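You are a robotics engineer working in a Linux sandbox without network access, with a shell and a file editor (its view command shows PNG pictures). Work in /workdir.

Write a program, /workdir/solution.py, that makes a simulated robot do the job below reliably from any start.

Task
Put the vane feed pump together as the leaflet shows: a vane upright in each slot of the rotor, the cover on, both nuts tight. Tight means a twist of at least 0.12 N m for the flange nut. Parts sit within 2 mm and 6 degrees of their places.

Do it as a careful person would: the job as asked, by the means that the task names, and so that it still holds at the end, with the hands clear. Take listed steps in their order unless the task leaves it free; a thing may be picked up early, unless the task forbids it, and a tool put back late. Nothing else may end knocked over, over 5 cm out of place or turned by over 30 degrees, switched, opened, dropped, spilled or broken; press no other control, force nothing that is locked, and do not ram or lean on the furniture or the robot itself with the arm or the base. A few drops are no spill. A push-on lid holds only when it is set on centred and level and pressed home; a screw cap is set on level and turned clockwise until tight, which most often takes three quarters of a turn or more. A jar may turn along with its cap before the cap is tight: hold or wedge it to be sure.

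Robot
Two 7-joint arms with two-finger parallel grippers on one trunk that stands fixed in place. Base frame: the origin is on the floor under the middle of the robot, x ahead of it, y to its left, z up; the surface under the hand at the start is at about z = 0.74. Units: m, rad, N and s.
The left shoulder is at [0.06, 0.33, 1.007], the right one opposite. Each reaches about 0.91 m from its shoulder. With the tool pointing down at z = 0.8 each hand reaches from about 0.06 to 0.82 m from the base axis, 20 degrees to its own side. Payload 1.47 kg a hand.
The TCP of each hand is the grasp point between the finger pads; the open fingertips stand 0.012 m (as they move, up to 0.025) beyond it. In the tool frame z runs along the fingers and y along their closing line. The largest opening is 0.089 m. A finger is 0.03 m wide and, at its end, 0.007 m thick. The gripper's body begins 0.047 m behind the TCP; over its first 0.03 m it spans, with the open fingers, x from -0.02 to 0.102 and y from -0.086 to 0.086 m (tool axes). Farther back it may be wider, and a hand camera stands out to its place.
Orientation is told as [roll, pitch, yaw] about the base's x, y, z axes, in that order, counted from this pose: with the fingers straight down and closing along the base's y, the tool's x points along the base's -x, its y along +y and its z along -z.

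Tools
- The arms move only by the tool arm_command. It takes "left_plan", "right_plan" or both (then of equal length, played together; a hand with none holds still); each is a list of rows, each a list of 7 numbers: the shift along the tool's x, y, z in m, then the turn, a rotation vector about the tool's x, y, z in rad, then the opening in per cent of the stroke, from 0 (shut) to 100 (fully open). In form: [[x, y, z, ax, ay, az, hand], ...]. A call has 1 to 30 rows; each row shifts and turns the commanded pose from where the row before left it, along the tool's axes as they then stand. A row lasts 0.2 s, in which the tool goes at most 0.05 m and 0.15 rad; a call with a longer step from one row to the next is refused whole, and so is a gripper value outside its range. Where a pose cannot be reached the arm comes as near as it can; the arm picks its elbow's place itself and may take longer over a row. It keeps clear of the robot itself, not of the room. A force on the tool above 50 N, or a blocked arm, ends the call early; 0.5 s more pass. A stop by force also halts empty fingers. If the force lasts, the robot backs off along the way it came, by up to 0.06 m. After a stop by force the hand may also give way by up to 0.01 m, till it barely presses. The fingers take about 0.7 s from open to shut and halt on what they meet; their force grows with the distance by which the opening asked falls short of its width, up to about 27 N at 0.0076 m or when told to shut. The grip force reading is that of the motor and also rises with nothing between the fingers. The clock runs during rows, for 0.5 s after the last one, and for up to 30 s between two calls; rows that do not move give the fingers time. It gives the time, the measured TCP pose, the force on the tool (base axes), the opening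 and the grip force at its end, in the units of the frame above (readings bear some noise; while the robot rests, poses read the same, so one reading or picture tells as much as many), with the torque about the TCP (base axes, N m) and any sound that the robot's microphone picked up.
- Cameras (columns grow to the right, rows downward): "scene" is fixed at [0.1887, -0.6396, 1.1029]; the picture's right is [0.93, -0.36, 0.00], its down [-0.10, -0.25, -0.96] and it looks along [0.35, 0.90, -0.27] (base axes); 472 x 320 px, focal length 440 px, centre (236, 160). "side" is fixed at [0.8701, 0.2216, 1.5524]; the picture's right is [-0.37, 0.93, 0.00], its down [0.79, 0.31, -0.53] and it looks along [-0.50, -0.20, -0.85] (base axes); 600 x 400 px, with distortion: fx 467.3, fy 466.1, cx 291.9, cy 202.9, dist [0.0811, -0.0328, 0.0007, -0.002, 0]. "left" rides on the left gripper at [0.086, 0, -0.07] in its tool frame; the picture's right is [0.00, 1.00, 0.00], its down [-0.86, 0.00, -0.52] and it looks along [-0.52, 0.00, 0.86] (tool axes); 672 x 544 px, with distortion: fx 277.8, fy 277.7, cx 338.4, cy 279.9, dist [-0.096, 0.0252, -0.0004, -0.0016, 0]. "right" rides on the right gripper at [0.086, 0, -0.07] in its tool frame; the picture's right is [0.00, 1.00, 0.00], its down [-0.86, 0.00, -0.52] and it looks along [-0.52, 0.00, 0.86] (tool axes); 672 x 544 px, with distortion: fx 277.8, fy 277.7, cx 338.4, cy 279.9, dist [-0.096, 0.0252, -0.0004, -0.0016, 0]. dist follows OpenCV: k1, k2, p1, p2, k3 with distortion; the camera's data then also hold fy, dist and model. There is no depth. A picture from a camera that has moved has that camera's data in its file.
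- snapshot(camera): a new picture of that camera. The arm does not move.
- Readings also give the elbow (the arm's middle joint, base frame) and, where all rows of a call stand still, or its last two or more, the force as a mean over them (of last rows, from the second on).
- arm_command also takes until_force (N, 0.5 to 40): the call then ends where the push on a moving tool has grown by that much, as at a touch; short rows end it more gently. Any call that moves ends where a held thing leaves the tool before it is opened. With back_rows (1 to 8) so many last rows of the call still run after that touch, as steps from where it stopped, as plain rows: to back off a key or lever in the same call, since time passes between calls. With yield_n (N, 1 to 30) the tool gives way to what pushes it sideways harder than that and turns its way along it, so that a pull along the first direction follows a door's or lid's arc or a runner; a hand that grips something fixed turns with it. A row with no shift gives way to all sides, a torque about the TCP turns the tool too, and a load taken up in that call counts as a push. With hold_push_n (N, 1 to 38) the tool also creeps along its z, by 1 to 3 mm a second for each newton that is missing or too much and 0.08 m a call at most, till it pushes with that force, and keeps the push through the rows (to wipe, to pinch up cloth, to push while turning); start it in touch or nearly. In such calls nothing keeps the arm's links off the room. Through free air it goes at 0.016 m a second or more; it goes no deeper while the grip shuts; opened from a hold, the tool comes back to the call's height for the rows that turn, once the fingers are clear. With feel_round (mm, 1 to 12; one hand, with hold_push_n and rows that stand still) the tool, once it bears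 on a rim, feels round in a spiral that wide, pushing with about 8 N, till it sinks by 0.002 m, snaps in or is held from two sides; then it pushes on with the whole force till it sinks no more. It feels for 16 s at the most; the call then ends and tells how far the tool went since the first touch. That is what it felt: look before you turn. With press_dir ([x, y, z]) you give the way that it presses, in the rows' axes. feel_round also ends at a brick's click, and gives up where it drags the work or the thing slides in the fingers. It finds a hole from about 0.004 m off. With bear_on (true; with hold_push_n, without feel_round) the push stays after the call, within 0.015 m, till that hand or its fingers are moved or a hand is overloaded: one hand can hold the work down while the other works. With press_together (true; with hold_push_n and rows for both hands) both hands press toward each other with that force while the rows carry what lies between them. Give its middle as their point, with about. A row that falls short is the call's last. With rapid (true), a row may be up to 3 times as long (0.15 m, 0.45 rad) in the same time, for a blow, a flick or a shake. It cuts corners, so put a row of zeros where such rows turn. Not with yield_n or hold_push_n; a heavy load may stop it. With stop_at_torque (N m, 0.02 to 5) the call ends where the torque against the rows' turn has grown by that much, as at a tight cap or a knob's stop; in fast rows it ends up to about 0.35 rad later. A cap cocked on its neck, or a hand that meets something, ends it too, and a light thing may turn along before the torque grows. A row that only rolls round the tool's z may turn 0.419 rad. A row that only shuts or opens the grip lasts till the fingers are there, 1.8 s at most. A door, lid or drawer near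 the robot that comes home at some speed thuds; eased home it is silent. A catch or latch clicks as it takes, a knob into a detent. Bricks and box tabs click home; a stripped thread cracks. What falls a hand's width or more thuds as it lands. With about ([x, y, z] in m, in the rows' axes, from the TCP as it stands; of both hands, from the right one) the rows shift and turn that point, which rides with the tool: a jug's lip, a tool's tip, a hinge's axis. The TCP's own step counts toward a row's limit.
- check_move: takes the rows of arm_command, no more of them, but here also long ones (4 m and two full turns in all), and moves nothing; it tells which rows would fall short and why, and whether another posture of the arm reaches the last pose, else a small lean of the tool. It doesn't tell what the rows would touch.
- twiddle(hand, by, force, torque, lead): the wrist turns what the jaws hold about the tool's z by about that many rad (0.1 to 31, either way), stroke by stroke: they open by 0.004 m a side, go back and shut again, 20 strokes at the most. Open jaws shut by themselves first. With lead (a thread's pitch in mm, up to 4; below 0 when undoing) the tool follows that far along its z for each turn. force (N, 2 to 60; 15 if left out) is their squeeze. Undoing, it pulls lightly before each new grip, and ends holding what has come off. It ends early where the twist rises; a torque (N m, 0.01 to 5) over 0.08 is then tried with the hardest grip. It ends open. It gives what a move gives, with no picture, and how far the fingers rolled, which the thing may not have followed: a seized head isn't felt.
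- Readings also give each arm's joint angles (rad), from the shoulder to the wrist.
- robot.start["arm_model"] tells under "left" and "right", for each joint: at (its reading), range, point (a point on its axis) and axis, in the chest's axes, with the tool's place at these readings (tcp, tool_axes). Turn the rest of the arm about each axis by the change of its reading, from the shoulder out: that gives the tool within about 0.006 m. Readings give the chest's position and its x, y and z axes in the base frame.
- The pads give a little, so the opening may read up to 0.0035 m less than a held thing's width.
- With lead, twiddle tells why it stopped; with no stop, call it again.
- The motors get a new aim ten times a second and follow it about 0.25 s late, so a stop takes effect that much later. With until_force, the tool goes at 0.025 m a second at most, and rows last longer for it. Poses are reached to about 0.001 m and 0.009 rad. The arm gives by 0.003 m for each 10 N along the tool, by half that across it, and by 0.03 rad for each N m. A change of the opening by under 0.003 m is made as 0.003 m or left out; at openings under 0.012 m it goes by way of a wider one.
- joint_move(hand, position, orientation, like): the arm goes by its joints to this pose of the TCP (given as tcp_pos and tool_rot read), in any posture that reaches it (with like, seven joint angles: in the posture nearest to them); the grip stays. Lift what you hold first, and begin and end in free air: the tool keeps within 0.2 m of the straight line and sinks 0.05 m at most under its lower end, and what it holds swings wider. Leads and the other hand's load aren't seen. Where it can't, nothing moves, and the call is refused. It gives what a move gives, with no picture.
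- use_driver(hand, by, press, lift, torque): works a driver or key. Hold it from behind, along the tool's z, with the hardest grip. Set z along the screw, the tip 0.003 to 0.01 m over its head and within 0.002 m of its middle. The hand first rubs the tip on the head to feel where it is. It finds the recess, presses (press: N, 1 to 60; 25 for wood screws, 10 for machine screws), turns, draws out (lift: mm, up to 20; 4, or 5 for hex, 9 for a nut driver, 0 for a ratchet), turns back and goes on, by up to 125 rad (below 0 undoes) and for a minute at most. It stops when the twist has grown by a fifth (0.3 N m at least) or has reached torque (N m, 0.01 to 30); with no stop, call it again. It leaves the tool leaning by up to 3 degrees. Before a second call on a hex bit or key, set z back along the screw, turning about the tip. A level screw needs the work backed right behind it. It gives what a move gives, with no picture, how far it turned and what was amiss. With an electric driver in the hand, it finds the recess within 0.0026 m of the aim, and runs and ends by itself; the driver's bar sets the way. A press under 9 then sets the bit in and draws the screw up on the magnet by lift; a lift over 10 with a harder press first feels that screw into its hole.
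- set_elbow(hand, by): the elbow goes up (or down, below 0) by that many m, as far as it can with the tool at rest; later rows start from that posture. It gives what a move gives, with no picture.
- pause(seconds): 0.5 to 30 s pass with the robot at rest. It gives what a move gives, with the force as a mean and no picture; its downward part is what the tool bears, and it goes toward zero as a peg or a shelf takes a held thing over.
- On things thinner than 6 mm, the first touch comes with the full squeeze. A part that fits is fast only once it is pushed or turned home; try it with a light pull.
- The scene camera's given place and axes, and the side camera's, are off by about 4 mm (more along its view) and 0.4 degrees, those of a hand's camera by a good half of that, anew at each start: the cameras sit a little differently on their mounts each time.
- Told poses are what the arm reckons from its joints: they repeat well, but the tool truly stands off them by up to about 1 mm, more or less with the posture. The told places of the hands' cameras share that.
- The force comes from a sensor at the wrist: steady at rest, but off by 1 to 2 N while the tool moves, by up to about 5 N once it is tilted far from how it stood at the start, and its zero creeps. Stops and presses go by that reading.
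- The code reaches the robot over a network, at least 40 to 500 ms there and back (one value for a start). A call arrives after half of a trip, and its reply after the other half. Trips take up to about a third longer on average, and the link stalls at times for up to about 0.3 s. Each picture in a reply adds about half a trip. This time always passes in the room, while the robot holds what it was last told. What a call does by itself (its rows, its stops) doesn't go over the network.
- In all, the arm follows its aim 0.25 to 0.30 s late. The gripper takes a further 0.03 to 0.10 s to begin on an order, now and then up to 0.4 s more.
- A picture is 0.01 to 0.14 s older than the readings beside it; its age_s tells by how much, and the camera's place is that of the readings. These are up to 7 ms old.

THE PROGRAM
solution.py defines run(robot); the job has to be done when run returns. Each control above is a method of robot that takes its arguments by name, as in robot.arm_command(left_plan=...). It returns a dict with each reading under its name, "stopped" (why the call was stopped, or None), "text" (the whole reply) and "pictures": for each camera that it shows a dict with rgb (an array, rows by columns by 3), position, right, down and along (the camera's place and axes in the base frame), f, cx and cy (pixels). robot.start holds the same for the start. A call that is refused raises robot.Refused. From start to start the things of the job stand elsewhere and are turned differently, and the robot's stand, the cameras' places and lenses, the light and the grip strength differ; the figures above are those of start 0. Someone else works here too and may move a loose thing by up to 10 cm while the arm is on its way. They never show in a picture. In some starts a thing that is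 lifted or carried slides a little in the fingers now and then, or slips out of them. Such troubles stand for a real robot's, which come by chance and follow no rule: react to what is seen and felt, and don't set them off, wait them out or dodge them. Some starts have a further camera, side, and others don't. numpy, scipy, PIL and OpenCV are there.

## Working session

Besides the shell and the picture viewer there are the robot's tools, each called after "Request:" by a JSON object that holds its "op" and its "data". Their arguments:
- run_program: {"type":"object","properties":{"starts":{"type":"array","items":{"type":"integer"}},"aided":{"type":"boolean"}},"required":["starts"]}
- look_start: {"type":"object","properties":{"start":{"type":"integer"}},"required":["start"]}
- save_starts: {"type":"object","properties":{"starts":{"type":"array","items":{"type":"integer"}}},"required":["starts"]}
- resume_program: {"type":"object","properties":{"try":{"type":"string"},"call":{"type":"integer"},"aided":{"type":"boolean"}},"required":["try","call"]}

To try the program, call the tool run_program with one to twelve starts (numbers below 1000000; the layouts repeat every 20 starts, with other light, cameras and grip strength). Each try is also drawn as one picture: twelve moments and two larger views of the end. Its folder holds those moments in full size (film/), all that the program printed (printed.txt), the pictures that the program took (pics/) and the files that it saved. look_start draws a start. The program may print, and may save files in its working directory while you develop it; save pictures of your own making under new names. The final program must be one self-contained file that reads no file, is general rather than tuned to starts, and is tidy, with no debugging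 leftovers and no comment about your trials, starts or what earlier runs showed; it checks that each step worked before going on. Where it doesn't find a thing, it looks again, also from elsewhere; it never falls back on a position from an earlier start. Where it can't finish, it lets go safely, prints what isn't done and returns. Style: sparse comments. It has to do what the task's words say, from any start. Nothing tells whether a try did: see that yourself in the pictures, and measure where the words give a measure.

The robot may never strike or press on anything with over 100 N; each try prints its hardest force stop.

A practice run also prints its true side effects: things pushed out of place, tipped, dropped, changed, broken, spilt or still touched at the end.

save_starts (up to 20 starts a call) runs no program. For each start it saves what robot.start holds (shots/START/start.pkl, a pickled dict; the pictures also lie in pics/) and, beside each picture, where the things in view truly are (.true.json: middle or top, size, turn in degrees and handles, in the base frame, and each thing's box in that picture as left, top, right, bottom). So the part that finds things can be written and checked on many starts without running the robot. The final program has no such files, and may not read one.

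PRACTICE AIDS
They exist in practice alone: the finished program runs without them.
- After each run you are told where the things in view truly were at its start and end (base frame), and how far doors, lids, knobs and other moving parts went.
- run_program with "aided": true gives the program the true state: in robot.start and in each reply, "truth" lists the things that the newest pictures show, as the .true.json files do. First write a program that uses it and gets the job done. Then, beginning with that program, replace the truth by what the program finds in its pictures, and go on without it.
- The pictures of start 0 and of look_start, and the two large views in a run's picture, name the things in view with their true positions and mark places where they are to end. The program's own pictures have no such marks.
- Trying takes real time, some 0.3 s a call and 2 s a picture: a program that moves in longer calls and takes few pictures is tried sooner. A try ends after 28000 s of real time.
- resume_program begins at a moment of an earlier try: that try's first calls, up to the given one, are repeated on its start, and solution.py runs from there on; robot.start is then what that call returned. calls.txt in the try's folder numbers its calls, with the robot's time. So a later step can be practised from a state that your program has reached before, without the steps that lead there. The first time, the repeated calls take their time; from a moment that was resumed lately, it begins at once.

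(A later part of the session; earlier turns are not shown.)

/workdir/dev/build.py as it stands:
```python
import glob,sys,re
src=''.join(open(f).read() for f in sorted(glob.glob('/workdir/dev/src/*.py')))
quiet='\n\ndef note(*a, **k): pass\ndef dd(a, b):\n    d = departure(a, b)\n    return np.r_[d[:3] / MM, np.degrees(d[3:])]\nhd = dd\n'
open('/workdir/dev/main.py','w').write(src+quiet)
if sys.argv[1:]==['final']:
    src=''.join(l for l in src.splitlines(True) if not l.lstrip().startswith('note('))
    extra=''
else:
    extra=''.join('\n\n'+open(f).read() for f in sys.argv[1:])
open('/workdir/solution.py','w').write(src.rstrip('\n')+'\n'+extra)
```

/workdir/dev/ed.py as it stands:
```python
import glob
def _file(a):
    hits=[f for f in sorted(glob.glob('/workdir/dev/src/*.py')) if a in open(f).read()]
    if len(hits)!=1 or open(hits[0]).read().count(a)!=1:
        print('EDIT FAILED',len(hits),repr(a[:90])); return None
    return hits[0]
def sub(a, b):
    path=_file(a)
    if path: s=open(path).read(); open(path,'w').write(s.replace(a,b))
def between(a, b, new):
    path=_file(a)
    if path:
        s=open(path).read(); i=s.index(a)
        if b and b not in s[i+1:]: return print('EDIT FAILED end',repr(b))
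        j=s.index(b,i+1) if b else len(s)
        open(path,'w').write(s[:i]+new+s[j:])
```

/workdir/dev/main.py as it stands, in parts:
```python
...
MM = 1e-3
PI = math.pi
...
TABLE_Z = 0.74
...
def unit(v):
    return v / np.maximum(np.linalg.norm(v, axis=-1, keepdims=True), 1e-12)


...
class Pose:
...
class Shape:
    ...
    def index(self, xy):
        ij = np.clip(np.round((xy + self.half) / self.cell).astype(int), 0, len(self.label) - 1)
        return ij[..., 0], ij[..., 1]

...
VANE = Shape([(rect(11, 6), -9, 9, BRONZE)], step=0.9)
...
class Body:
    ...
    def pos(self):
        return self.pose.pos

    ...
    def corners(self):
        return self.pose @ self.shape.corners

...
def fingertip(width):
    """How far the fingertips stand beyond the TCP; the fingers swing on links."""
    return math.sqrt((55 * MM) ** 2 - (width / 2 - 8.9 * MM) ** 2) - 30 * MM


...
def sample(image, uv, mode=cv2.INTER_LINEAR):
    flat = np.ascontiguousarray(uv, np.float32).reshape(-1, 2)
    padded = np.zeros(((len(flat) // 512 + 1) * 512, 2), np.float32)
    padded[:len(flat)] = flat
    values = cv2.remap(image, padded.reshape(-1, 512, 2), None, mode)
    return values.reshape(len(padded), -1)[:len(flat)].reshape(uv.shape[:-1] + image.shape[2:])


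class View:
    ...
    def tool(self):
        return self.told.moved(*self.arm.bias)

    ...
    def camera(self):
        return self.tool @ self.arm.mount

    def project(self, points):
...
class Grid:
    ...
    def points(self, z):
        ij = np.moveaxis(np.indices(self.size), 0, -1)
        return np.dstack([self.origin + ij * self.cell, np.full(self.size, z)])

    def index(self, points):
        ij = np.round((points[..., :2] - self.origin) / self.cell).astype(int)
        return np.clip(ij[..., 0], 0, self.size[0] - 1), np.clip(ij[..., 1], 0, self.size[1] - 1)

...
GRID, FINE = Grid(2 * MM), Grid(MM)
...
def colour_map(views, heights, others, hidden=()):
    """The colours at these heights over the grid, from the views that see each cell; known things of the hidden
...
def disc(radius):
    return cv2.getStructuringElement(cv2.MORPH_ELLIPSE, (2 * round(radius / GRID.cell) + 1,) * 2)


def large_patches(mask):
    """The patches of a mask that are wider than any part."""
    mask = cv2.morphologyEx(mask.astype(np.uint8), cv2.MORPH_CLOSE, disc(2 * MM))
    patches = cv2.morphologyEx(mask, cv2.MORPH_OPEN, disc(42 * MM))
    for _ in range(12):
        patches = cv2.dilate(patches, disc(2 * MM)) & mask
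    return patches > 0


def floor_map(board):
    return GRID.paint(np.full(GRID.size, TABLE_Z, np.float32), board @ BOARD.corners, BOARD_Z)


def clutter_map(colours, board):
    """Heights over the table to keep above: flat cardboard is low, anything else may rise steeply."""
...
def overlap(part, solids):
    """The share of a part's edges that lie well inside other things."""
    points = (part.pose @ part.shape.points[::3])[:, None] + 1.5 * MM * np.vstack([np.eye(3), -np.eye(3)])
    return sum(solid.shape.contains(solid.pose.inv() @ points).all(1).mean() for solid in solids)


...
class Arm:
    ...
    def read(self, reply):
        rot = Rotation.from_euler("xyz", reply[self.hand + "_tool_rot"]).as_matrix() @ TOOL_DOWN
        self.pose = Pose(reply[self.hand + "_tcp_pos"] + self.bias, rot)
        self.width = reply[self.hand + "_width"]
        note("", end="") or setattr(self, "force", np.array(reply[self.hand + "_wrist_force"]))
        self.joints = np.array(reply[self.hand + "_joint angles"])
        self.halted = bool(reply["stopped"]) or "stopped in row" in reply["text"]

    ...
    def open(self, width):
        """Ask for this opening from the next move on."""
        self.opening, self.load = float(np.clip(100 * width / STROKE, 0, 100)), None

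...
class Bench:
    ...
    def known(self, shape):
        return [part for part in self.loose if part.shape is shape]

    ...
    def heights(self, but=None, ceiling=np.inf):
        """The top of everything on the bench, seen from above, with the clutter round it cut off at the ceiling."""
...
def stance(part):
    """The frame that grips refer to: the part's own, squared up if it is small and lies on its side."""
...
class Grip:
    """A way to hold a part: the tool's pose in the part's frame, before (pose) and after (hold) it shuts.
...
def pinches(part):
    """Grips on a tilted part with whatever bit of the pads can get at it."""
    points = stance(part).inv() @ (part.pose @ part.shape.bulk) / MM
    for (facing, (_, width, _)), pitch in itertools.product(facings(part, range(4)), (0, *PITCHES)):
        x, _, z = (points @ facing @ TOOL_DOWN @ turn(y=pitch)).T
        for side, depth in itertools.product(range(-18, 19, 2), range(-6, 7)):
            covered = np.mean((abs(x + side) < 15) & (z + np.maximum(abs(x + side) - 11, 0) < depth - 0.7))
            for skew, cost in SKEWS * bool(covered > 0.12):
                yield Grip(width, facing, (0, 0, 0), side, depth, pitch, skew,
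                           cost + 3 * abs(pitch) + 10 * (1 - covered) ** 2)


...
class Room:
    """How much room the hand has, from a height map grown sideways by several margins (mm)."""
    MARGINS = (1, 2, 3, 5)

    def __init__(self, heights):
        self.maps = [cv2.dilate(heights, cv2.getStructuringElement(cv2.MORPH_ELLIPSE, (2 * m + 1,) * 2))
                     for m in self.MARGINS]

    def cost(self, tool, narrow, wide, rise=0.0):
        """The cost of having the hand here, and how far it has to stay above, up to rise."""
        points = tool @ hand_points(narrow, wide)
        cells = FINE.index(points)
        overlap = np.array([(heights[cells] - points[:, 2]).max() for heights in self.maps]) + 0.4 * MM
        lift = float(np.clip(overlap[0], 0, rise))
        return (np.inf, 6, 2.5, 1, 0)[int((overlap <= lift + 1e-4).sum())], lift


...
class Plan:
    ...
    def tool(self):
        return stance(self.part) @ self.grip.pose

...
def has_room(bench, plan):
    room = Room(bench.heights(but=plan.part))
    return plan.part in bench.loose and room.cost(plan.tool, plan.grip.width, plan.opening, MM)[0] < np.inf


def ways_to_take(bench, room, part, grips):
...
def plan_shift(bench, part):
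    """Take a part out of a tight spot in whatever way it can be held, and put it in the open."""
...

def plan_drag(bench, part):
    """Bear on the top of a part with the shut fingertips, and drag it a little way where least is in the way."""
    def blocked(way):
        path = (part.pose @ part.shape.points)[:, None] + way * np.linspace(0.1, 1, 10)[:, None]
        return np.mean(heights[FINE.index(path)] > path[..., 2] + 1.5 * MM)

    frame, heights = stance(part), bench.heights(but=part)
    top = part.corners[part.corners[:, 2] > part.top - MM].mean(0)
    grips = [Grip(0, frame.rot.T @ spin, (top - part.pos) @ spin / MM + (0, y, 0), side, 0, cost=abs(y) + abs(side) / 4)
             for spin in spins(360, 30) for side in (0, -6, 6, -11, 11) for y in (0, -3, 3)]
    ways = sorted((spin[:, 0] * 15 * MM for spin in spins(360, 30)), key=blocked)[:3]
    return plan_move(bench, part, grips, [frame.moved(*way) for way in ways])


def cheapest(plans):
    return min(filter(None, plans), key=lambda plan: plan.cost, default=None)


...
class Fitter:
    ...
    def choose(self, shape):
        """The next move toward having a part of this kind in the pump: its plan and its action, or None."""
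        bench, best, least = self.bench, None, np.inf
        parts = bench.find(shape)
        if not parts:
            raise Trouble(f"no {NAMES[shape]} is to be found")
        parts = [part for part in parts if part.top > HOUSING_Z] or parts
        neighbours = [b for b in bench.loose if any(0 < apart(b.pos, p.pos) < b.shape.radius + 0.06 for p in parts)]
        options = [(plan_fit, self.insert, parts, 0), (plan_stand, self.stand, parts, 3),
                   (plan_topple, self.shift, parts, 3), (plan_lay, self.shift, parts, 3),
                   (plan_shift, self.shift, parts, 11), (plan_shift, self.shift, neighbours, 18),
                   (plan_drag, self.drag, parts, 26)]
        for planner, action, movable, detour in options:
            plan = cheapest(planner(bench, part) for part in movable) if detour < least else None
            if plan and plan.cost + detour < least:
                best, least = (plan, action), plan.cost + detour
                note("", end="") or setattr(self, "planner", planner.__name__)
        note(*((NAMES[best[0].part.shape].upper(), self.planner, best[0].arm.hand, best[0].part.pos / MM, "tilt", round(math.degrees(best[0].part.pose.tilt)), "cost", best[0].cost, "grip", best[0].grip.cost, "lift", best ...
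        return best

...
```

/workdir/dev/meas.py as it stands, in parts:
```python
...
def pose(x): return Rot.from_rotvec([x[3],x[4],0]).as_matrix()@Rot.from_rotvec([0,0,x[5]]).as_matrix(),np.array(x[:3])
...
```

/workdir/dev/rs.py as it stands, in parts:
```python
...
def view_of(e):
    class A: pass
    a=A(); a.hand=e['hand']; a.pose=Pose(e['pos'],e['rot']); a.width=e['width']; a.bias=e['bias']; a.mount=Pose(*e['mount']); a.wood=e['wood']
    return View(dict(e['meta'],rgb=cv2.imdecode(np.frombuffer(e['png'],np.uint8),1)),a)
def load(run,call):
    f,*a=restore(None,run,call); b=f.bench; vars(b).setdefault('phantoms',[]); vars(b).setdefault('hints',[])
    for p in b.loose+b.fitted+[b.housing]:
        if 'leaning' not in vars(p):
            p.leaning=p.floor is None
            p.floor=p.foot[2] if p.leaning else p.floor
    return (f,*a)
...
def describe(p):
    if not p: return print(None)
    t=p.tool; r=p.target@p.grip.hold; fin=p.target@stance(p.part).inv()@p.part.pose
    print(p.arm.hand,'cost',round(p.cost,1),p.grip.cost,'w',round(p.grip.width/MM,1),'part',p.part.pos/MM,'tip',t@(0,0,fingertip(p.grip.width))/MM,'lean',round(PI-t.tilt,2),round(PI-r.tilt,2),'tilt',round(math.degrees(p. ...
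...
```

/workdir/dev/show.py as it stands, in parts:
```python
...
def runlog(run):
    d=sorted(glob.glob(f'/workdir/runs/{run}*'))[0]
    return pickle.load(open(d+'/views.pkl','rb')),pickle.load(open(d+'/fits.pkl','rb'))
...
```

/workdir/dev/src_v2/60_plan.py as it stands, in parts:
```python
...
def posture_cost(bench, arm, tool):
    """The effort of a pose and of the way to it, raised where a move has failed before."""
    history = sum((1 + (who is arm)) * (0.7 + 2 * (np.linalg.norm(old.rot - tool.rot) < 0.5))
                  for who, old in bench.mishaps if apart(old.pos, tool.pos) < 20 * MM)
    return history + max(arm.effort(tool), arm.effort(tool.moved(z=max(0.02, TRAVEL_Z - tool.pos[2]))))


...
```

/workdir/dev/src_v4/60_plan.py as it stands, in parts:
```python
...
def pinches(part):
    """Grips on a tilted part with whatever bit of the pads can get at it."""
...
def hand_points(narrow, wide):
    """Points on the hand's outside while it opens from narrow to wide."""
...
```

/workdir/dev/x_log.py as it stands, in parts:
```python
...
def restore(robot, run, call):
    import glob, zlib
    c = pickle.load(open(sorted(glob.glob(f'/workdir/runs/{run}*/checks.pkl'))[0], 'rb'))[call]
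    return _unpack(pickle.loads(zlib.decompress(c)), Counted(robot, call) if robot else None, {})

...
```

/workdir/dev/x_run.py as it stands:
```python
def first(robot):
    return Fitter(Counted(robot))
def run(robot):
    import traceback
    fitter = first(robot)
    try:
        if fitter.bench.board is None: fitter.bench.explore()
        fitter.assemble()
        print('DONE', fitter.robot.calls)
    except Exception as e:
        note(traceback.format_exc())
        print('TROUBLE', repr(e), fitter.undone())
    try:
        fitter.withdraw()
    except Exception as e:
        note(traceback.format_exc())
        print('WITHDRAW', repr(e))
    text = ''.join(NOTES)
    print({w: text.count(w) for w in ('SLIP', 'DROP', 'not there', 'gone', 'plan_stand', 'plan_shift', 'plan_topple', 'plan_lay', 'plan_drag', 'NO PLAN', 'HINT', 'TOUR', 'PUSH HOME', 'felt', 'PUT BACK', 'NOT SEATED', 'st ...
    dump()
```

```bash
cd /workdir/dev; ./lg 028_start52 | grep -vE '^ [0-9]+ \[|try | seen |repose|locate|in hand|at part|gripped| down |pressed|check' | cut -c1-150 | head -70
```

```text
[v0][v1][v2][v3][v4] straighten right [1.76 0.65 -1.56 2.01 0.7 1.22 -0.08]
 spot cover [528.05 -176.2 752.05] 0.02 0.83 False
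 spot liner ring [586.45 170.3 756.12] 16.94 0.8 True
 spot rotor [333.16 107.37 754.05] 22.75 0.78 True
 spot flange nut [408.34 102.2 757.94] 0.0 0.82 False
 spot flange nut [379.25 182.04 757.94] 0.0 0.67 False
 spot vane [443.3 191.19 760.96] 0.0 0.78 False
 spot vane [415.31 -205.75 742.94] 90.0 0.87 False
 spot vane [378.31 94.15 760.95] 0.0 0.72 False
 spot vane [353.81 -76.17 760.96] 0.0 0.74 False
<24><24>LINER RING plan_fit left [586.45 170.3 756.12] tilt 17 cost 0.54 grip 0.0 lift 0.0
<48><48>ROTOR plan_fit left [333.16 107.37 754.05] tilt 23 cost 0.64 grip 0.0 lift 6.7
<76><76>VANE plan_fit left [443.3 191.19 760.96] tilt 0 cost 0.5 grip 0.0 lift 8.11
<101><101>VANE plan_fit left [378.31 94.15 760.95] tilt 0 cost 0.69 grip 0.0 lift 8.11
<126><126>VANE plan_fit left [353.81 -76.17 760.96] tilt 0 cost 0.81 grip 0.0 lift 8.11
<151><151>NO PLAN
<151> TOUR left
 spot vane [415.68 -204.78 743.] 90.0 0.71 False
<161>COVER plan_shift right [528.05 -176.2 752.05] tilt 0 cost 0.99 grip 0.0 lift 0.0
 spot cover [421.06 -114.91 751.92] 0.01 0.87 False
<183><183>COVER plan_shift right [421.06 -114.91 751.92] tilt 0 cost 0.01 grip 0.0 lift 0.0
 spot cover [421.01 -115.03 751.9] 0.01 0.85 False
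<204><204>COVER plan_shift right [421.01 -115.03 751.9] tilt 0 cost 0.01 grip 0.0 lift 0.0
 spot cover [421.56 -113.99 751.91] 0.01 0.85 False
<225><225>COVER plan_shift right [421.56 -113.99 751.91] tilt 0 cost 0.01 grip 0.0 lift 0.0
 spot cover [421.1 -114.61 751.91] 0.01 0.85 False
<245><245>COVER plan_shift right [421.1 -114.61 751.91] tilt 0 cost 0.01 grip 0.0 lift 0.0
 spot cover [420.77 -113.77 751.92] 0.01 0.86 False
<266><266>COVER plan_shift right [420.77 -113.77 751.92] tilt 0 cost 0.01 grip 0.0 lift 0.0
 spot cover [421.06 -113.49 751.91] 0.01 0.87 False
<287><287>COVER plan_shift right [421.06 -113.49 751.91] tilt 0 cost 0.01 grip 0.0 lift 0.0
 spot cover [421.82 -113.92 751.92] 0.0 0.87 False
<308><308>COVER plan_shift right [421.82 -113.92 751.92] tilt 0 cost 0.01 grip 0.0 lift 0.0
 !318 arm_command {'stopped': 'stopped in row 3 (right hand): the held thing left the tool; the commanded pose is now the measured one', 'stopped in r
 SLIP [420.9 -115.1 890.72]
 spot cover [430.43 -94.1 751.89] 0.01 0.84 False
<322><322>COVER plan_shift right [430.43 -94.1 751.89] tilt 0 cost 0.1 grip 0.0 lift 0.0
 spot cover [421.07 -113.68 751.92] 0.01 0.87 False
<343><343>COVER plan_shift right [421.07 -113.68 751.92] tilt 0 cost 0.01 grip 0.0 lift 0.0
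 spot cover [421.14 -114.07 751.9] 0.01 0.86 False
<364><364>COVER plan_shift right [421.14 -114.07 751.9] tilt 0 cost 0.01 grip 0.0 lift 0.0
 spot cover [421.23 -114.37 751.91] 0.01 0.86 False
<385><385>COVER plan_shift right [421.23 -114.37 751.91] tilt 0 cost 0.01 grip 0.0 lift 0.0
 spot cover [421.42 -114.14 751.92] 0.01 0.84 False
<406><406>COVER plan_shift right [421.42 -114.14 751.92] tilt 0 cost 0.01 grip 0.0 lift 0.0
 spot cover [420.91 -114.36 751.91] 0.01 0.85 False
<427><427>COVER plan_shift right [420.91 -114.36 751.91] tilt 0 cost 0.01 grip 0.0 lift 0.0
 !437 arm_command {'stopped': 'stopped in row 3 (right hand): the held thing left the tool; the commanded pose is now the measured one', 'stopped in r
 SLIP [420.1 -113.7 891.52]
 spot cover [420.32 -119.36 751.91] 0.01 0.84 False
<441><441>COVER plan_shift right [420.32 -119.36 751.91] tilt 0 cost 0.02 grip 0.0 lift 0.0
 spot cover [421.51 -114.11 751.91] 0.01 0.86 False
<462><462>COVER plan_shift right [421.51 -114.11 751.91] tilt 0 cost 0.01 grip 0.0 lift 0.0
 spot cover [421.2 -113.66 751.91] 0.01 0.86 False
<483><483>COVER plan_shift right [421.2 -113.66 751.91] tilt 0 cost 0.01 grip 0.0 lift 0.0
 spot cover [421.27 -114.09 751.91] 0.01 0.86 False
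<504><504>COVER plan_shift right [421.27 -114.09 751.91] tilt 0 cost 0.01 grip 0.0 lift 0.0
 spot cover [421.42 -113.98 751.91] 0.01 0.86 False
<525><525>COVER plan_shift right [421.42 -113.98 751.91] tilt 0 cost 0.01 grip 0.0 lift 0.0
 spot cover [420.93 -114.31 751.9] 0.01 0.88 False
<546><546>COVER plan_shift right [420.93 -114.31 751.9] tilt 0 cost 0.01 grip 0.0 lift 0.0
 spot cover [421.06 -113.98 751.93] 0.0 0.87 False
<567><567>COVER plan_shift right [421.06 -113.98 751.93] tilt 0 cost 0.0 grip 0.0 lift 0.0
 spot cover [421.71 -113.27 751.91] 0.01 0.86 False
<588><588>COVER plan_shift right [421.71 -113.27 751.91] tilt 0 cost 0.01 grip 0.0 lift 0.0
<598> !599 arm_command {'stopped': 'stopped in row 1 (right hand): the held thing left the tool; the commanded pose is now the measured one', 'heard':
 SLIP [420.7 -113.5 892.42]
 spot cover [419.97 -113.87 751.9] 0.01 0.85 False
<603><603>COVER plan_shift right [419.97 -113.87 751.9] tilt 0 cost 0.01 grip 0.0 lift 0.0
 !613 arm_command {'stopped': 'stopped in row 3 (right hand): the held thing left the tool; the commanded pose is now the measured one', 'stopped in r
```

```bash
cd /workdir/dev; cat rs.py t2.py
```

```text
exec(open('/workdir/dev/main.py').read()); _n=note
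exec(open('/workdir/dev/x_log.py').read())
np.set_printoptions(precision=2,suppress=True,linewidth=200)
def note(*a,end='\n'):
    print(*[np.round(x,2) if isinstance(x,(np.ndarray,float)) else x for x in a],end=end)
import time
from show import runlog, view_of as _vo
def view_of(e):
    class A: pass
    a=A(); a.hand=e['hand']; a.pose=Pose(e['pos'],e['rot']); a.width=e['width']; a.bias=e['bias']; a.mount=Pose(*e['mount']); a.wood=e['wood']
    return View(dict(e['meta'],rgb=cv2.imdecode(np.frombuffer(e['png'],np.uint8),1)),a)
def load(run,call):
    f,*a=restore(None,run,call); b=f.bench; vars(b).setdefault('phantoms',[]); vars(b).setdefault('hints',[])
    for p in b.loose+b.fitted+[b.housing]:
        if 'leaning' not in vars(p):
            p.leaning=p.floor is None
            p.floor=p.foot[2] if p.leaning else p.floor
    return (f,*a)
def draw(b,views,parts,half=70):
    import show, mont
    mont.mont([show.crop(v,p.pos,half,420/2/half,[visible_edges(p.shape,p.pose,v,b.bodies(p))[0]]) for p in parts for v in views],min(3,len(views)*len(parts)))
def describe(p):
    if not p: return print(None)
    t=p.tool; r=p.target@p.grip.hold; fin=p.target@stance(p.part).inv()@p.part.pose
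    print(p.arm.hand,'cost',round(p.cost,1),p.grip.cost,'w',round(p.grip.width/MM,1),'part',p.part.pos/MM,'tip',t@(0,0,fingertip(p.grip.width))/MM,'lean',round(PI-t.tilt,2),round(PI-r.tilt,2),'tilt',round(math.degrees(p.part.pose.tilt)),round(math.degrees(fin.tilt)),'lift',round(p.lift/MM,1),'to',fin.pos/MM)
def checkpoint(*a): pass
exec(open('rs.py').read())
import sys,glob,re
def after(run,call):
    f,name,*a=load(run,call); b=f.bench; L,F=runlog(run)
    t=open(glob.glob(f'/workdir/runs/{run}*/log.txt')[0]).read(); k=int(re.search(rf'<{call}>.*?\[v(\d+)\]',t,re.S).group(1))
    print(run,call,name,k); b.loose.remove(a[-1].part if isinstance(a[-1],Plan) else a[-1])
    V=[view_of(L[k]),view_of(L[k+1])]; t=time.time(); b.review(V); print(round(time.time()-t,1),'s'); return b,V
if __name__=='__main__':
    for a in sys.argv[1:]:
        run,call=a.split(':'); b,V=after(run,int(call))
    if b.loose: draw(b,V,b.loose[-1:],45)
```

```bash
cd /workdir/dev; cat > t_clut.py <<'E'
exec(open('rs.py').read())
import sys
def clut(run,n=10):
    import glob
    C=pickle.load(open(sorted(glob.glob(f'/workdir/runs/{run}*/checks.pkl'))[0],'rb'))
    f,*a=load(run,min(C)); b=f.bench; L,F=runlog(run)
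    V=[view_of(e) for e in L[:n]]
    for v,e in zip(V,L):
        arm=next(a for a in b.arms if a.hand==e['hand']); v.told=Pose(e['pos']-e['bias'],v.told.rot); v.arm=arm
    return b,V
def picture(b,V):
    col=colour_map(V,TABLE_Z+3*MM,b.fixed)
    cl,things=clutter_map(col,b.board)
    rgb=np.zeros(GRID.size+(3,)); cnt=np.zeros(GRID.size); P=GRID.points(TABLE_Z+3*MM)
    for v in V:
        uv=v.project(P); w=sample(v.clear,uv,cv2.INTER_NEAREST)*unit(v.camera.pos-P)[...,2]**6
        rgb+=sample(v.image,uv)*w[...,None]; cnt+=w
    rgb=rgb/(cnt[...,None]+1e-3)
    c=np.dstack([col[...,0],col[...,3],col[...,1]])*255
    h=np.dstack([np.clip(cl/0.05,0,1)*255]*3); h[...,2]=np.maximum(h[...,2],(floor_map(b.board)>TABLE_Z+MM)*90)
    for p in b.loose:
        i,j=GRID.index(p.pos); h[i-1:i+2,j-1:j+2]=(255,0,0)
    return [x[20:-60,:].astype(np.uint8) for x in (rgb,c,h)]
if __name__=='__main__':
    rows=[np.vstack(picture(*clut(r))) for r in sys.argv[1:]]
    cv2.imwrite('m0.png',np.hstack(rows)[...,::-1])
E
python3 t_clut.py 028_start52 017_start32
```

```text
(no output)
```

View /workdir/dev/m0.png

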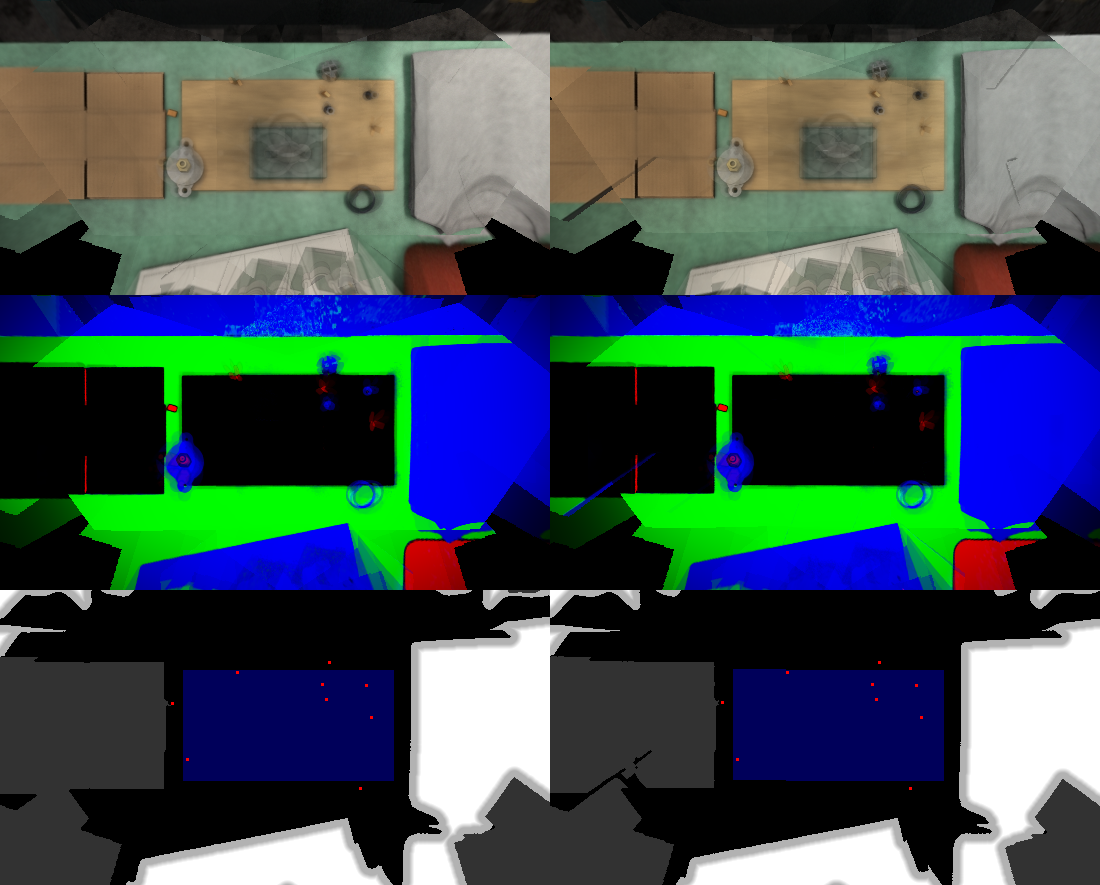

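```bash
cd /workdir/dev; ./lg 017_start32 'plan_|NO PLAN' | cut -c1-140; cat > t_x.py <<'E'
exec(open('rs.py').read())
f,*a=load('028_start52',151); b=f.bench
part=min(b.known(VANE),key=lambda p:p.pos[1])
print(part.pos/MM, part.pose.rot)
H=b.heights(but=part); i,j=FINE.index(part.pos)
for row in H[i-16:i+17:2,j-24:j+26:2]: print(' '.join(f'{(x-TABLE_Z)/MM:2.0f}' for x in row))
for pl in (plan_stand,plan_shift,plan_drag): describe(pl(b,part))
E
python3 t_x.py
```

```text
<24>LINER RING plan_fit left [586.29 170.27 755.49] tilt 17 cost 0.54 grip 0.0 lift 0.0
<52>ROTOR plan_fit left [333.43 107.56 754.91] tilt 22 cost 0.64 grip 0.0 lift 6.7
<76>VANE plan_fit left [443.57 191.48 760.76] tilt 0 cost 0.5 grip 0.0 lift 8.11
<101>VANE plan_fit left [378.44 94.61 760.77] tilt 0 cost 0.68 grip 0.0 lift 8.11
<126>VANE plan_fit left [353.2 -75.83 760.76] tilt 0 cost 0.81 grip 0.0 lift 8.11
<151>VANE plan_shift right [414.54 -205.24 742.95] tilt 90 cost 11.99 grip 8.3 lift 0.0
<173>VANE plan_stand left [420.36 -116.1 754.78] tilt 90 cost 1.68 grip 0 lift 0.0
<195>VANE plan_fit left [487.58 15.73 829.] tilt 0 cost 0.76 grip 0.0 lift 8.11
<219>COVER plan_fit right [527.21 -176.1 751.8] tilt 0 cost 1.42 grip 0.0 lift 0.0Traceback (most recent call last):
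  File "/workdir/dev/t_x.py", line 3, in <module>
    part=min(b.known(VANE),key=lambda p:p.pos[1])
ValueError: min() iterable argument is empty
```

```bash
cd /workdir/dev; sed -i "s/'028_start52',151/'028_start52',126/" t_x.py; python3 t_x.py
```

```text
[ 415.31 -205.75  742.94] [[ 0.96  0.   -0.28]
 [-0.28 -0.   -0.96]
 [-0.    1.   -0.  ]]
10 10 10 10  0  0  0  0  0  0  0  0  0  0  0  0  0  0  0  0  0  0  0 12 12
10 10 10 10  0  0  0  0  0  0  0  0  0  0  0  0  0  0  0  0  0  0  0 12 12
10 10 10 10  0  0  0  0  0  0  0  0  0  0  0  0  0  0  0  0  0  0  0 12 12
10 10 10 10  0  0  0  0  0  0  0  0  0  0  0  0  0  0  0  0  0  0  0 12 12
10 10 10 10  0  0  0  0  0  0  0  0  0  0  0  0  0  0  0  0  0  0  0 12 12
10 10 10 10 10 10  0  0  0  0  0  0  0  0  0  0  0  0  0  0  0  0  0 12 12
10 10 10 10 10 10  0  0  0  0  0  0  0  0  0  0  0  0  0  0  0  0  0 12 12
10 10 10 10 10 10 10 10  0  0  0  0  0  0  0  0  0  0  0  0  0  0  0 12 12
10 10 10 10 10 10 10 10  0  0  0  0  0  0  0  0  0  0  0  0  0  0  0 12 12
10 10 10 10 10 10 10 10 10  0  0  0  0  0  0  0  0  0  0  0  0  0  0 12 12
10 10 10 10 10 10 10 10 10  0  0  0  0  0  0  0  0  0  0  0  0  0  0 12 12
10 10 10 10 10 10  0  0  0  0  0  0  0  0  0  0  0  0  0  0  0  0  0 12 12
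10 10 10 10 10 10  0  0  0  0  0  0  0  0  0  0  0  0  0  0  0  0  0 12 12
10 10 10 10 10 10  0  0  0  0  0  0  0  0  0  0  0  0  0  0  0  0  0 12 12
10 10 10 10 10 10  0  0  0  0  0  0  0  0  0  0  0  0  0  0  0  0  0 12 12
10 10 10 10 10 10  0  0  0  0  0  0  0  0  0  0  0  0  0  0  0  0  0 12 12
10 10 10 10 10 10  0  0  0  0  0  0  0  0  0  0  0  0  0  0  0  0  0 12 12
None
None
None
```

```bash
cd /workdir/dev; cat >> t_x.py <<'E'
frame, heights = stance(part), b.heights(but=part)
top = part.corners[part.corners[:, 2] > part.top - MM].mean(0)
grips = [Grip(0, frame.rot.T @ spin, (top - part.pos) @ spin / MM + (0, y, 0), side, 0, cost=abs(y) + abs(side) / 4)
             for spin in spins(360, 30) for side in (0, -6, 6, -11, 11) for y in (0, -3, 3)]
room=Room(heights)
P=sorted(ways_to_take(b,room,part,grips),key=lambda p:p.cost)
for p in P[:4]: print(p.cost,p.tool@(0,0,fingertip(0))/MM,p.tool.rot[:,1],p.opening)
def blocked(way):
    path = (part.pose @ part.shape.points)[:, None] + way * np.linspace(0.1, 1, 10)[:, None]
    return np.mean(heights[FINE.index(path)] > path[..., 2] + 1.5 * MM)
print([(k*30,round(blocked(s[:,0]*15*MM),3)) for k,s in enumerate(spins(360,30))])
E
python3 t_x.py | tail -5
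```

```text
inf [ 415.31 -205.75  745.94] [0. 1. 0.] 0.005
inf [ 415.31 -205.75  745.94] [0. 1. 0.] 0.005
inf [ 415.31 -208.75  745.94] [0. 1. 0.] 0.005
inf [ 415.31 -208.75  745.94] [0. 1. 0.] 0.005
[(0, np.float64(0.055)), (30, np.float64(0.029)), (60, np.float64(0.072)), (90, np.float64(0.095)), (120, np.float64(0.051)), (150, np.float64(0.008)), (180, np.float64(0.023)), (210, np.float64(0.076)), (240, np.float64(0.302)), (270, np.float64(0.357)), (300, np.float64(0.356)), (330, np.float64(0.227))]
```

```bash
cd /workdir/dev; cat > e1.py <<'E'
from ed import *
sub('''    """The patches of a mask that are wider than any part."""''','''    """The patches of a mask that are wider than any part, without their thin offshoots."""''')
sub('''    return patches > 0
''','''    return cv2.morphologyEx(patches, cv2.MORPH_OPEN, disc(8 * MM)) > 0
''')
E
python3 e1.py; python3 build.py x_log.py x_run.py; cat > t_y.py <<'E'
exec(open('t_clut.py').read().split("if __name__")[0])
for r in ('028_start52','017_start32','007_start12'):
  try:
    b,V=clut(r)
  except Exception as e: print(r,repr(e)); continue
  col=colour_map(V,TABLE_Z+3*MM,b.fixed); cl,things=clutter_map(col,b.board)
  j0=GRID.index(np.array([0.4,-0.19]))[1]
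  print(r,[round((GRID.origin[1]+GRID.cell*(np.flatnonzero(cl[GRID.index(np.array([x,0]))[0],:j0]>0).max()+0.5))/MM) for x in np.arange(0.37,0.50,0.004)])
  i=GRID.index(np.array([0.45,0]))[0]; print(np.round(col[i,j0-20:j0+5].T,1))
E
python3 t_y.py
```

```text
028_start52 [-223, -223, -223, -223, -223, -223, -223, -223, -223, -223, -219, -217, -217, -219, -219, -219, -219, -219, -219, -219, -219, -219, -219, -219, -219, -219, -219, -219, -219, -219, -219, -219, -219]
[[0.  0.  0.  0.  0.  0.  0.  0.  0.  0.  0.  0.  0.  0.  0.  0.  0.  0.  0.  0.  0.  0.  0.  0.  0. ]
 [0.  0.  0.  0.  0.  0.  0.  0.  0.  0.  0.  0.  0.  0.  0.  0.  0.  0.  0.  0.  0.  0.  0.  0.  0. ]
 [0.  0.  0.  0.  0.  0.  0.  0.  0.  0.  0.  0.  0.  0.  0.  0.  0.  0.  0.  0.  0.  0.  0.  0.  0. ]
 [0.  0.  0.  0.  0.  0.  0.8 1.  1.  1.  1.  1.  1.  1.  1.  1.  1.  1.  0.9 0.7 0.7 0.6 0.  0.  0. ]]
017_start32 [-223, -221, -221, -223, -223, -223, -223, -223, -223, -221, -219, -217, -217, -219, -219, -219, -219, -219, -219, -219, -219, -219, -219, -219, -219, -219, -219, -219, -219, -219, -219, -219, -219]
[[0.  0.  0.  0.  0.  0.  0.  0.  0.  0.  0.  0.  0.  0.  0.  0.  0.  0.  0.  0.  0.  0.  0.  0.  0. ]
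 [0.  0.  0.  0.  0.  0.  0.  0.  0.  0.  0.  0.  0.  0.  0.  0.  0.  0.  0.  0.  0.  0.  0.  0.  0. ]
 [0.  0.  0.  0.  0.  0.  0.  0.  0.  0.  0.  0.  0.  0.  0.  0.  0.  0.  0.  0.  0.  0.  0.  0.  0. ]
 [0.  0.  0.  0.  0.  0.  0.7 1.  1.  1.  1.  1.  1.  1.  1.  1.  1.  1.  0.9 0.7 0.7 0.7 0.1 0.  0. ]]
007_start12 IndexError('list index out of range')
```

```bash
cd /workdir/dev; cat > t_y.py <<'E'
exec(open('t_clut.py').read().split("if __name__")[0])
for r in ('028_start52','017_start32'):
  b,V=clut(r)
  col=colour_map(V,TABLE_Z+3*MM,b.fixed); cl,things=clutter_map(col,b.board)
  f,*a=load(r,126); b=f.bench; b.clutter=cl
  part=min(b.known(VANE),key=lambda p:p.pos[1])
  for pl in (plan_shift,plan_drag):
    t=time.time(); p=pl(b,part); describe(p); print('   ',round(time.time()-t),'s', p and (p.tool.rot[:,1], p.opening/MM))
E
python3 t_y.py
```

```text
None
    6 s None
right cost 5.8 3.0 w 0.0 part [ 415.31 -205.75  742.94] tip [ 415.31 -202.75  745.94] lean 0.0 0.0 tilt 90 90 lift 0.0 to [ 430.31 -205.75  742.94]
    0 s (array([-0., -1.,  0.]), 8.0)
None
    6 s None
right cost 4.8 3.0 w 0.0 part [ 414.54 -205.24  742.95] tip [ 414.54 -202.24  745.95] lean 0.0 0.0 tilt 90 90 lift 0.0 to [ 429.54 -205.24  742.95]
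    0 s (array([-0., -1.,  0.]), 8.0)
```

```bash
cd /workdir/dev; cat > t_y.py <<'E'
exec(open('t_clut.py').read().split("if __name__")[0])
for r in ('028_start52','017_start32'):
  b,V=clut(r)
  col=colour_map(V,TABLE_Z+3*MM,b.fixed); cl,things=clutter_map(col,b.board)
  f,*a=load(r,126); b=f.bench; b.clutter=cl
  part=min(b.known(VANE),key=lambda p:p.pos[1])
  H=b.heights(but=part); room=Room(H); out=[]
  for g in pinches(part):
    tool=stance(part)@g.pose; pts=tool@hand_points(g.width,g.span+5*MM); c=FINE.index(pts)
    o=[(m[c]-pts[:,2]).max()/MM+0.4 for m in [H]+room.maps[:2]]
    out.append((round(o[1],1),round(o[0],1),round(g.cost,1),round(PI-tool.tilt,2),round(g.width/MM),np.round(tool@(0,0,fingertip(g.width))/MM,1), [round(b.posture_cost(a,tool),1) for a in b.arms]))
  print(len(out))
  for k in (0,1):
    for o in sorted(out,key=lambda o:(o[k],o[2]))[:4]: print(o)
E
python3 t_y.py | sed 's/np.float64//g'; grep -n "def corner_grips" -A22 src_v2/60_plan.py
```

```text
8406
((0.3), (0.3), (11.7), 0.55, 11, array([ 415.9, -192.8,  748.6]), [0.3, inf])
((0.3), (0.3), (11.7), 0.55, 11, array([ 415.9, -192.8,  748.6]), [0.2, inf])
((0.5), (0.5), (11.4), 0.55, 11, array([ 415.8, -195. ,  748.4]), [0.3, inf])
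((0.5), (0.5), (11.4), 0.55, 11, array([ 415.8, -195. ,  748.4]), [0.2, inf])
((0.3), (0.3), (11.7), 0.55, 11, array([ 415.9, -192.8,  748.6]), [0.3, inf])
((0.3), (0.3), (11.7), 0.55, 11, array([ 415.9, -192.8,  748.6]), [0.2, inf])
((0.9), (0.5), (8.6), 0.55, 11, array([ 418.3, -195.4,  748.4]), [inf, inf])
((0.9), (0.5), (8.6), 0.55, 11, array([ 418.3, -195.4,  748.4]), [0.1, inf])
8406
((0.3), (0.3), (11.7), 0.55, 11, array([ 415.2, -192.3,  748.6]), [0.3, inf])
((0.3), (0.3), (11.7), 0.55, 11, array([ 415.2, -192.3,  748.6]), [0.2, inf])
((0.3), (0.3), (12.0), 0.55, 11, array([ 415.4, -190. ,  748.8]), [0.3, inf])
((0.3), (0.3), (12.0), 0.55, 11, array([ 415.4, -190. ,  748.8]), [0.2, inf])
((0.3), (0.3), (11.7), 0.55, 11, array([ 415.2, -192.3,  748.6]), [0.3, inf])
((0.3), (0.3), (11.7), 0.55, 11, array([ 415.2, -192.3,  748.6]), [0.2, inf])
((0.3), (0.3), (12.0), 0.55, 11, array([ 415.4, -190. ,  748.8]), [0.3, inf])
((0.3), (0.3), (12.0), 0.55, 11, array([ 415.4, -190. ,  748.8]), [0.2, inf])
65:def corner_grips(part):
66-    """Grips with the lowest corner of the leaning pads, for a part that lies in a gutter."""
67-    choices = itertools.product(facings(part, range(4)), (-0.55, -0.3, 0.3, 0.55), (-3, 0, 3, 6), SKEWS)
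68-    return [Grip(width, facing, (np.sign(pitch) * shift, 0, 1.6 - height / 2), -16 * np.sign(pitch), 0, pitch, skew,
69-                 4 + 0.3 * abs(shift - 5) + cost)
70-            for (facing, (_, width, height)), pitch, shift, (skew, cost) in choices]
71-
72-
73-def grips_from_beneath():
74-    """Grips on the cover that lies on its back: across its middle, or on an ear."""
75-    places = [(67.8, a + b, 0, abs(b) / 25) for a in (90, 270) for b in (0, -25, 25)]
76-    places += [(25, a, x, 2) for a in (90, 270) for x in (-43.1, 43.1)]
77-    return [Grip(width, turn(z=math.radians(spin)) @ turn(x=PI), (x, 0, 0), side, depth, cost=a + b + c)
78-            for width, spin, x, a in places for side, b in ((0, 0), (8, 1), (-8, 1)) for depth, c in ((9, 0), (6, 1))]
79-
80-
81-@functools.lru_cache(None)
82-def hand_points(narrow, wide):
83-    """Points on the hand's outside while it opens from narrow to wide."""
84-    points = []
85-    for k, box in enumerate(hand_boxes(narrow, wide)):
86-        step, pad = (2.5 * MM, 0) if k < 4 else (7 * MM, 2 * MM)
87-        axes = [np.linspace(a - pad, b + pad, int((b - a) / step) + 2) for a, b in box.reshape(3, 2)]
```

```bash
cd /workdir/dev; cat > e1.py <<'E'
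from ed import *
sub('''(z + np.maximum(abs(x + side) - 11, 0) < depth - 0.7))''','''(z < depth - 0.7))''')
sub('''    MARGINS = (1, 2, 3, 5)''','''    MARGINS, COSTS = (0, 1, 2, 3, 5), (np.inf, 14, 6, 2.5, 1, 0)''')
sub('''        lift = float(np.clip(overlap[0], 0, rise))
        return (np.inf, 6, 2.5, 1, 0)[int((overlap <= lift + 1e-4).sum())], lift''','''        lift = float(np.clip(overlap[1], 0, rise))
        return self.COSTS[int((overlap <= lift + 1e-4).sum())], lift''')
sub('''def plan_drag(bench, part):''','''def plan_clear(bench, part):
    """Shift another loose part that is in the way of the best grip on this one."""
    def with_only(*parts):
        scene = copy.copy(bench)
        scene.loose = [part, *parts]
        return scene

    planners = (plan_fit, plan_stand, plan_topple, plan_lay, plan_shift)
    wish = next(filter(None, (planner(with_only(), part) for planner in planners)), None)
    blockers = [other for other in bench.loose if wish and other is not part and not has_room(with_only(other), wish)]
    return cheapest(plan_shift(bench, other) for other in blockers)


def plan_drag(bench, part):''')
between('''        neighbours = [b for b in bench.loose''','''            if plan and plan.cost + detour''','''        options = [(plan_fit, self.insert, 0), (plan_stand, self.stand, 3), (plan_topple, self.shift, 3),
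                   (plan_lay, self.shift, 3), (plan_shift, self.shift, 11), (plan_clear, self.shift, 18),
                   (plan_drag, self.drag, 26)]
        for planner, action, detour in options:
            plan = cheapest(planner(bench, part) for part in parts) if detour < least else None
''')
E
python3 e1.py; python3 build.py x_log.py x_run.py; cat > t_y.py <<'E'
exec(open('t_clut.py').read().split("if __name__")[0])
for r in ('028_start52','017_start32'):
  b,V=clut(r)
  col=colour_map(V,TABLE_Z+3*MM,b.fixed); cl,things=clutter_map(col,b.board)
  f,*a=load(r,126); b=f.bench; b.clutter=cl
  part=min(b.known(VANE),key=lambda p:p.pos[1])
  for pl in (plan_shift,plan_clear,plan_drag):
    t=time.time(); p=pl(b,part); describe(p); print('   ',round(time.time()-t),'s', p and (p.tool.rot[:,1], p.opening/MM))
E
python3 t_y.py
```

```text
left cost 12.5 11.089231824417013 w 11.0 part [ 415.31 -205.75  742.94] tip [ 415.04 -211.52  748.83] lean 0.55 0.55 tilt 90 90 lift 0.0 to [ 421. -114.  755.]
    7 s (array([-1.  ,  0.05,  0.  ]), np.float64(21.400023307478293))
None
    7 s None
right cost 5.8 3.0 w 0.0 part [ 415.31 -205.75  742.94] tip [ 415.31 -202.75  745.94] lean 0.0 0.0 tilt 90 90 lift 0.0 to [ 430.31 -205.75  742.94]
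    0 s (array([-0., -1.,  0.]), 8.0)
left cost 11.2 8.289231824417012 w 11.0 part [ 414.54 -205.24  742.95] tip [ 412.87 -210.76  748.84] lean 0.55 0.55 tilt 90 90 lift 0.0 to [ 423. -114.  755.]
    7 s (array([-0.96,  0.29,  0.  ]), np.float64(19.000085758573253))
None
    7 s None
right cost 4.8 3.0 w 0.0 part [ 414.54 -205.24  742.95] tip [ 414.54 -202.24  745.95] lean 0.0 0.0 tilt 90 90 lift 0.0 to [ 429.54 -205.24  742.95]
    0 s (array([-0., -1.,  0.]), 8.0)
```

```bash
cd /workdir/dev; ./lg 028_start43 'TRAVEL|straighten|plan_' | cut -c1-200; for s in 41 45 46 49 51; do echo == $s; ./lg 028_start$s 'SLIP|not there|PUSH|HINT|plan_s|gone|!' | cut -c1-150; done; grep -h "pressed" /workdir/runs/028*/log.txt | awk '{print $2}' | sort -n | awk '{printf "%s ",$1}' | cut -c1-1200
```

```text
<22><22>LINER RING plan_fit left [339.84 14.08 757.68] tilt 21 cost 0.39 grip 0.0 lift 0.0
<46><46>ROTOR plan_fit left [390.52 -53.07 760.9] tilt 0 cost 0.5 grip 0.0 lift 6.7
<70><70>VANE plan_fit left [526.75 68.95 760.94] tilt 0 cost 0.48 grip 0.0 lift 8.11
<97><97>VANE plan_fit left [395.49 18.91 760.98] tilt 0 cost 0.53 grip 0.0 lift 8.11
<122><122>VANE plan_fit left [382.6 111.16 760.97] tilt 0 cost 0.64 grip 0.0 lift 8.11
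<147><147>VANE plan_fit left [337.77 -262.04 748.96] tilt 0 cost 3.1 grip 1.5 lift 5.11
 TRAVEL short left [334.84 -259.58 808.53] [-15.47 0.51 -82.47 0.12 -0. -1.09] [1.19 0.64 -0.06 1.36 0.04 1.14 0.42]
 straighten left [1.19 0.64 -0.06 1.36 0.04 1.14 0.42]
 TRAVEL short left [334.84 -259.58 808.53] [-13.32 -18.77 -88.17 -0.11 -0.17 -1.78] [0.9 0.64 0.3 1.38 -0.19 1.16 0.53]
<153><153>VANE plan_fit right [337.83 -262.24 748.84] tilt 0 cost 4.01 grip 1.5 lift 5.11
 straighten right [1.48 -1.25 -1.14 2.58 -1.04 1.51 -1.46]
<181><181>COVER plan_fit right [564.87 -234.34 751.92] tilt 0 cost 0.68 grip 0.0 lift 0.0
<203><203>FLANGE NUT plan_fit right [461.51 42.94 757.96] tilt 0 cost 1.36 grip 0.0 lift 0.0
<226><226>FLANGE NUT plan_fit right [332.94 77.37 746.] tilt 0 cost 3.7 grip 2.0 lift 0.0
== 41
<32> !33 arm_command {'stopped': 'stopped in row 4 (left hand): the held thing left the tool; the commanded pose is now the measured one', 'heard': 't
 SLIP [513.45 44.22 891.43]
<234><234>FLANGE NUT plan_shift right [588.84 22.68 748.02] tilt 100 cost 1.7 grip 0.12 lift 0.0
<255><255>FLANGE NUT plan_stand right [500.93 115.04 760.04] tilt 100 cost 0.86 grip 0 lift 0.0
== 45
<83> !84 arm_command {'stopped': 'stopped in row 4 (right hand): the held thing left the tool; the commanded pose is now the measured one', 'heard': '
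 SLIP [503.1 -87.6 891.]
== 46
[v15] not there [1.4 -2.86 -0.89 -3.17 2.72 3.02] 0.08
 !61 arm_command {'stopped': 'stopped in row 4 (left hand): the held thing left the tool; the commanded pose is now the measured one', 'stopped in row
 SLIP [401.17 -31.14 831.24]
 !179 arm_command {'stopped': 'stopped in row 3 (right hand): the held thing left the tool; the commanded pose is now the measured one', 'stopped in r
 SLIP [688.2 -22. 892.74]
<183><183>VANE plan_stand right [681.11 -57.1 745.5] tilt 90 cost 9.48 grip 3.3 lift 0.0
 !243 arm_command {'stopped': 'stopped in row 1 (left hand): the held thing left the tool; the commanded pose is now the measured one', 'stopped in ro
 SLIP [594.07 76.36 889.44]
<247>PUSH HOME cover [0.64 0.27 -0.11 -0.01 0.01 -0.56]
== 49
 !34 arm_command {'stopped': 'stopped in row 3 (left hand): the held thing left the tool; the commanded pose is now the measured one', 'stopped in row
 SLIP [538.52 149.28 891.25]
<147> !149 arm_command {'stopped': 'stopped in row 4 (right hand): the held thing left the tool; the commanded pose is now the measured one', 'stopped
 SLIP [496.9 34.9 867.91]
<155>PUSH HOME vane [-0.08 0.21 -0. -0. 0. 4.85]
<163><163>VANE plan_shift right [393.42 -195.39 745.47] tilt 90 cost 7.09 grip 5.62 lift 0.0
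<185><185>VANE plan_stand right [418.75 -113.65 757.49] tilt 90 cost 0.46 grip 0 lift 0.0
 !249 arm_command {'stopped': 'stopped in row 3 (right hand): the held thing left the tool; the commanded pose is now the measured one', 'stopped in r
[v54] not there [0.15 -0.81 -0.23 0. -0. 3.46] 0.04
<281> HINT [649.2 -135.49 746.] 0.54
== 51
 !133 arm_command {'stopped': 'stopped in row 3 (right hand): the held thing left the tool; the commanded pose is now the measured one', 'stopped in r
 SLIP [515.4 -148.1 891.19]
<137><137>VANE plan_stand right [544.53 -164.35 742.99] tilt 90 cost 0.78 grip 0 lift 0.0
<182><182>VANE plan_stand right [287.4 52.95 742.98] tilt 90 cost 1.05 grip 0 lift 0.0
<274><274>FLANGE NUT plan_shift right [317.28 -149.57 745.93] tilt 0 cost 7.54 grip 6.0 lift 0.0
-0.61 -0.55 -0.51 -0.47 -0.44 -0.38 -0.37 -0.31 -0.29 -0.27 -0.27 -0.27 -0.26 -0.25 -0.22 -0.21 -0.2 -0.18 -0.18 -0.17 -0.16 -0.16 -0.15 -0.14 -0.14 -0.13 -0.12 -0.12 -0.12 -0.12 -0.12 -0.12 -0.1 -0.1 -0.1 -0.09 -0.07 -0.07 -0.07 -0.07 -0.06 -0.06 -0.06 -0.05 -0.05 -0.01 -0.01 -0.0 0.01 0.02 0.02 0.03 0.04 0.04 0.05 0.05 0.05 0.05 0.06 0.06 0.06 0.06 0.06 0.08 0.08 0.08 0.09 0.1 0.1 0.11 0.11 0.12 0.12 0.13 0.13 0.15 0.15 0.15 0.16 0.16 0.17 0.18 0.18 0.18 0.2 0.21 0.22 0.22 0.23 0.24 0.25 0.26 0.31 0.31 0.31 0.33 0.33 0.34 0.35 0.4 0.4 0.41 0.41 0.41 0.42 0.42 0.56 0.56 3.89 6.99 7.23 7.29 7.35 7.43 7.43 7.44 7.52 7.52 7.58 7.58 7.58 7.6 7.6 7.64 7.65 7.73 7.78 
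```

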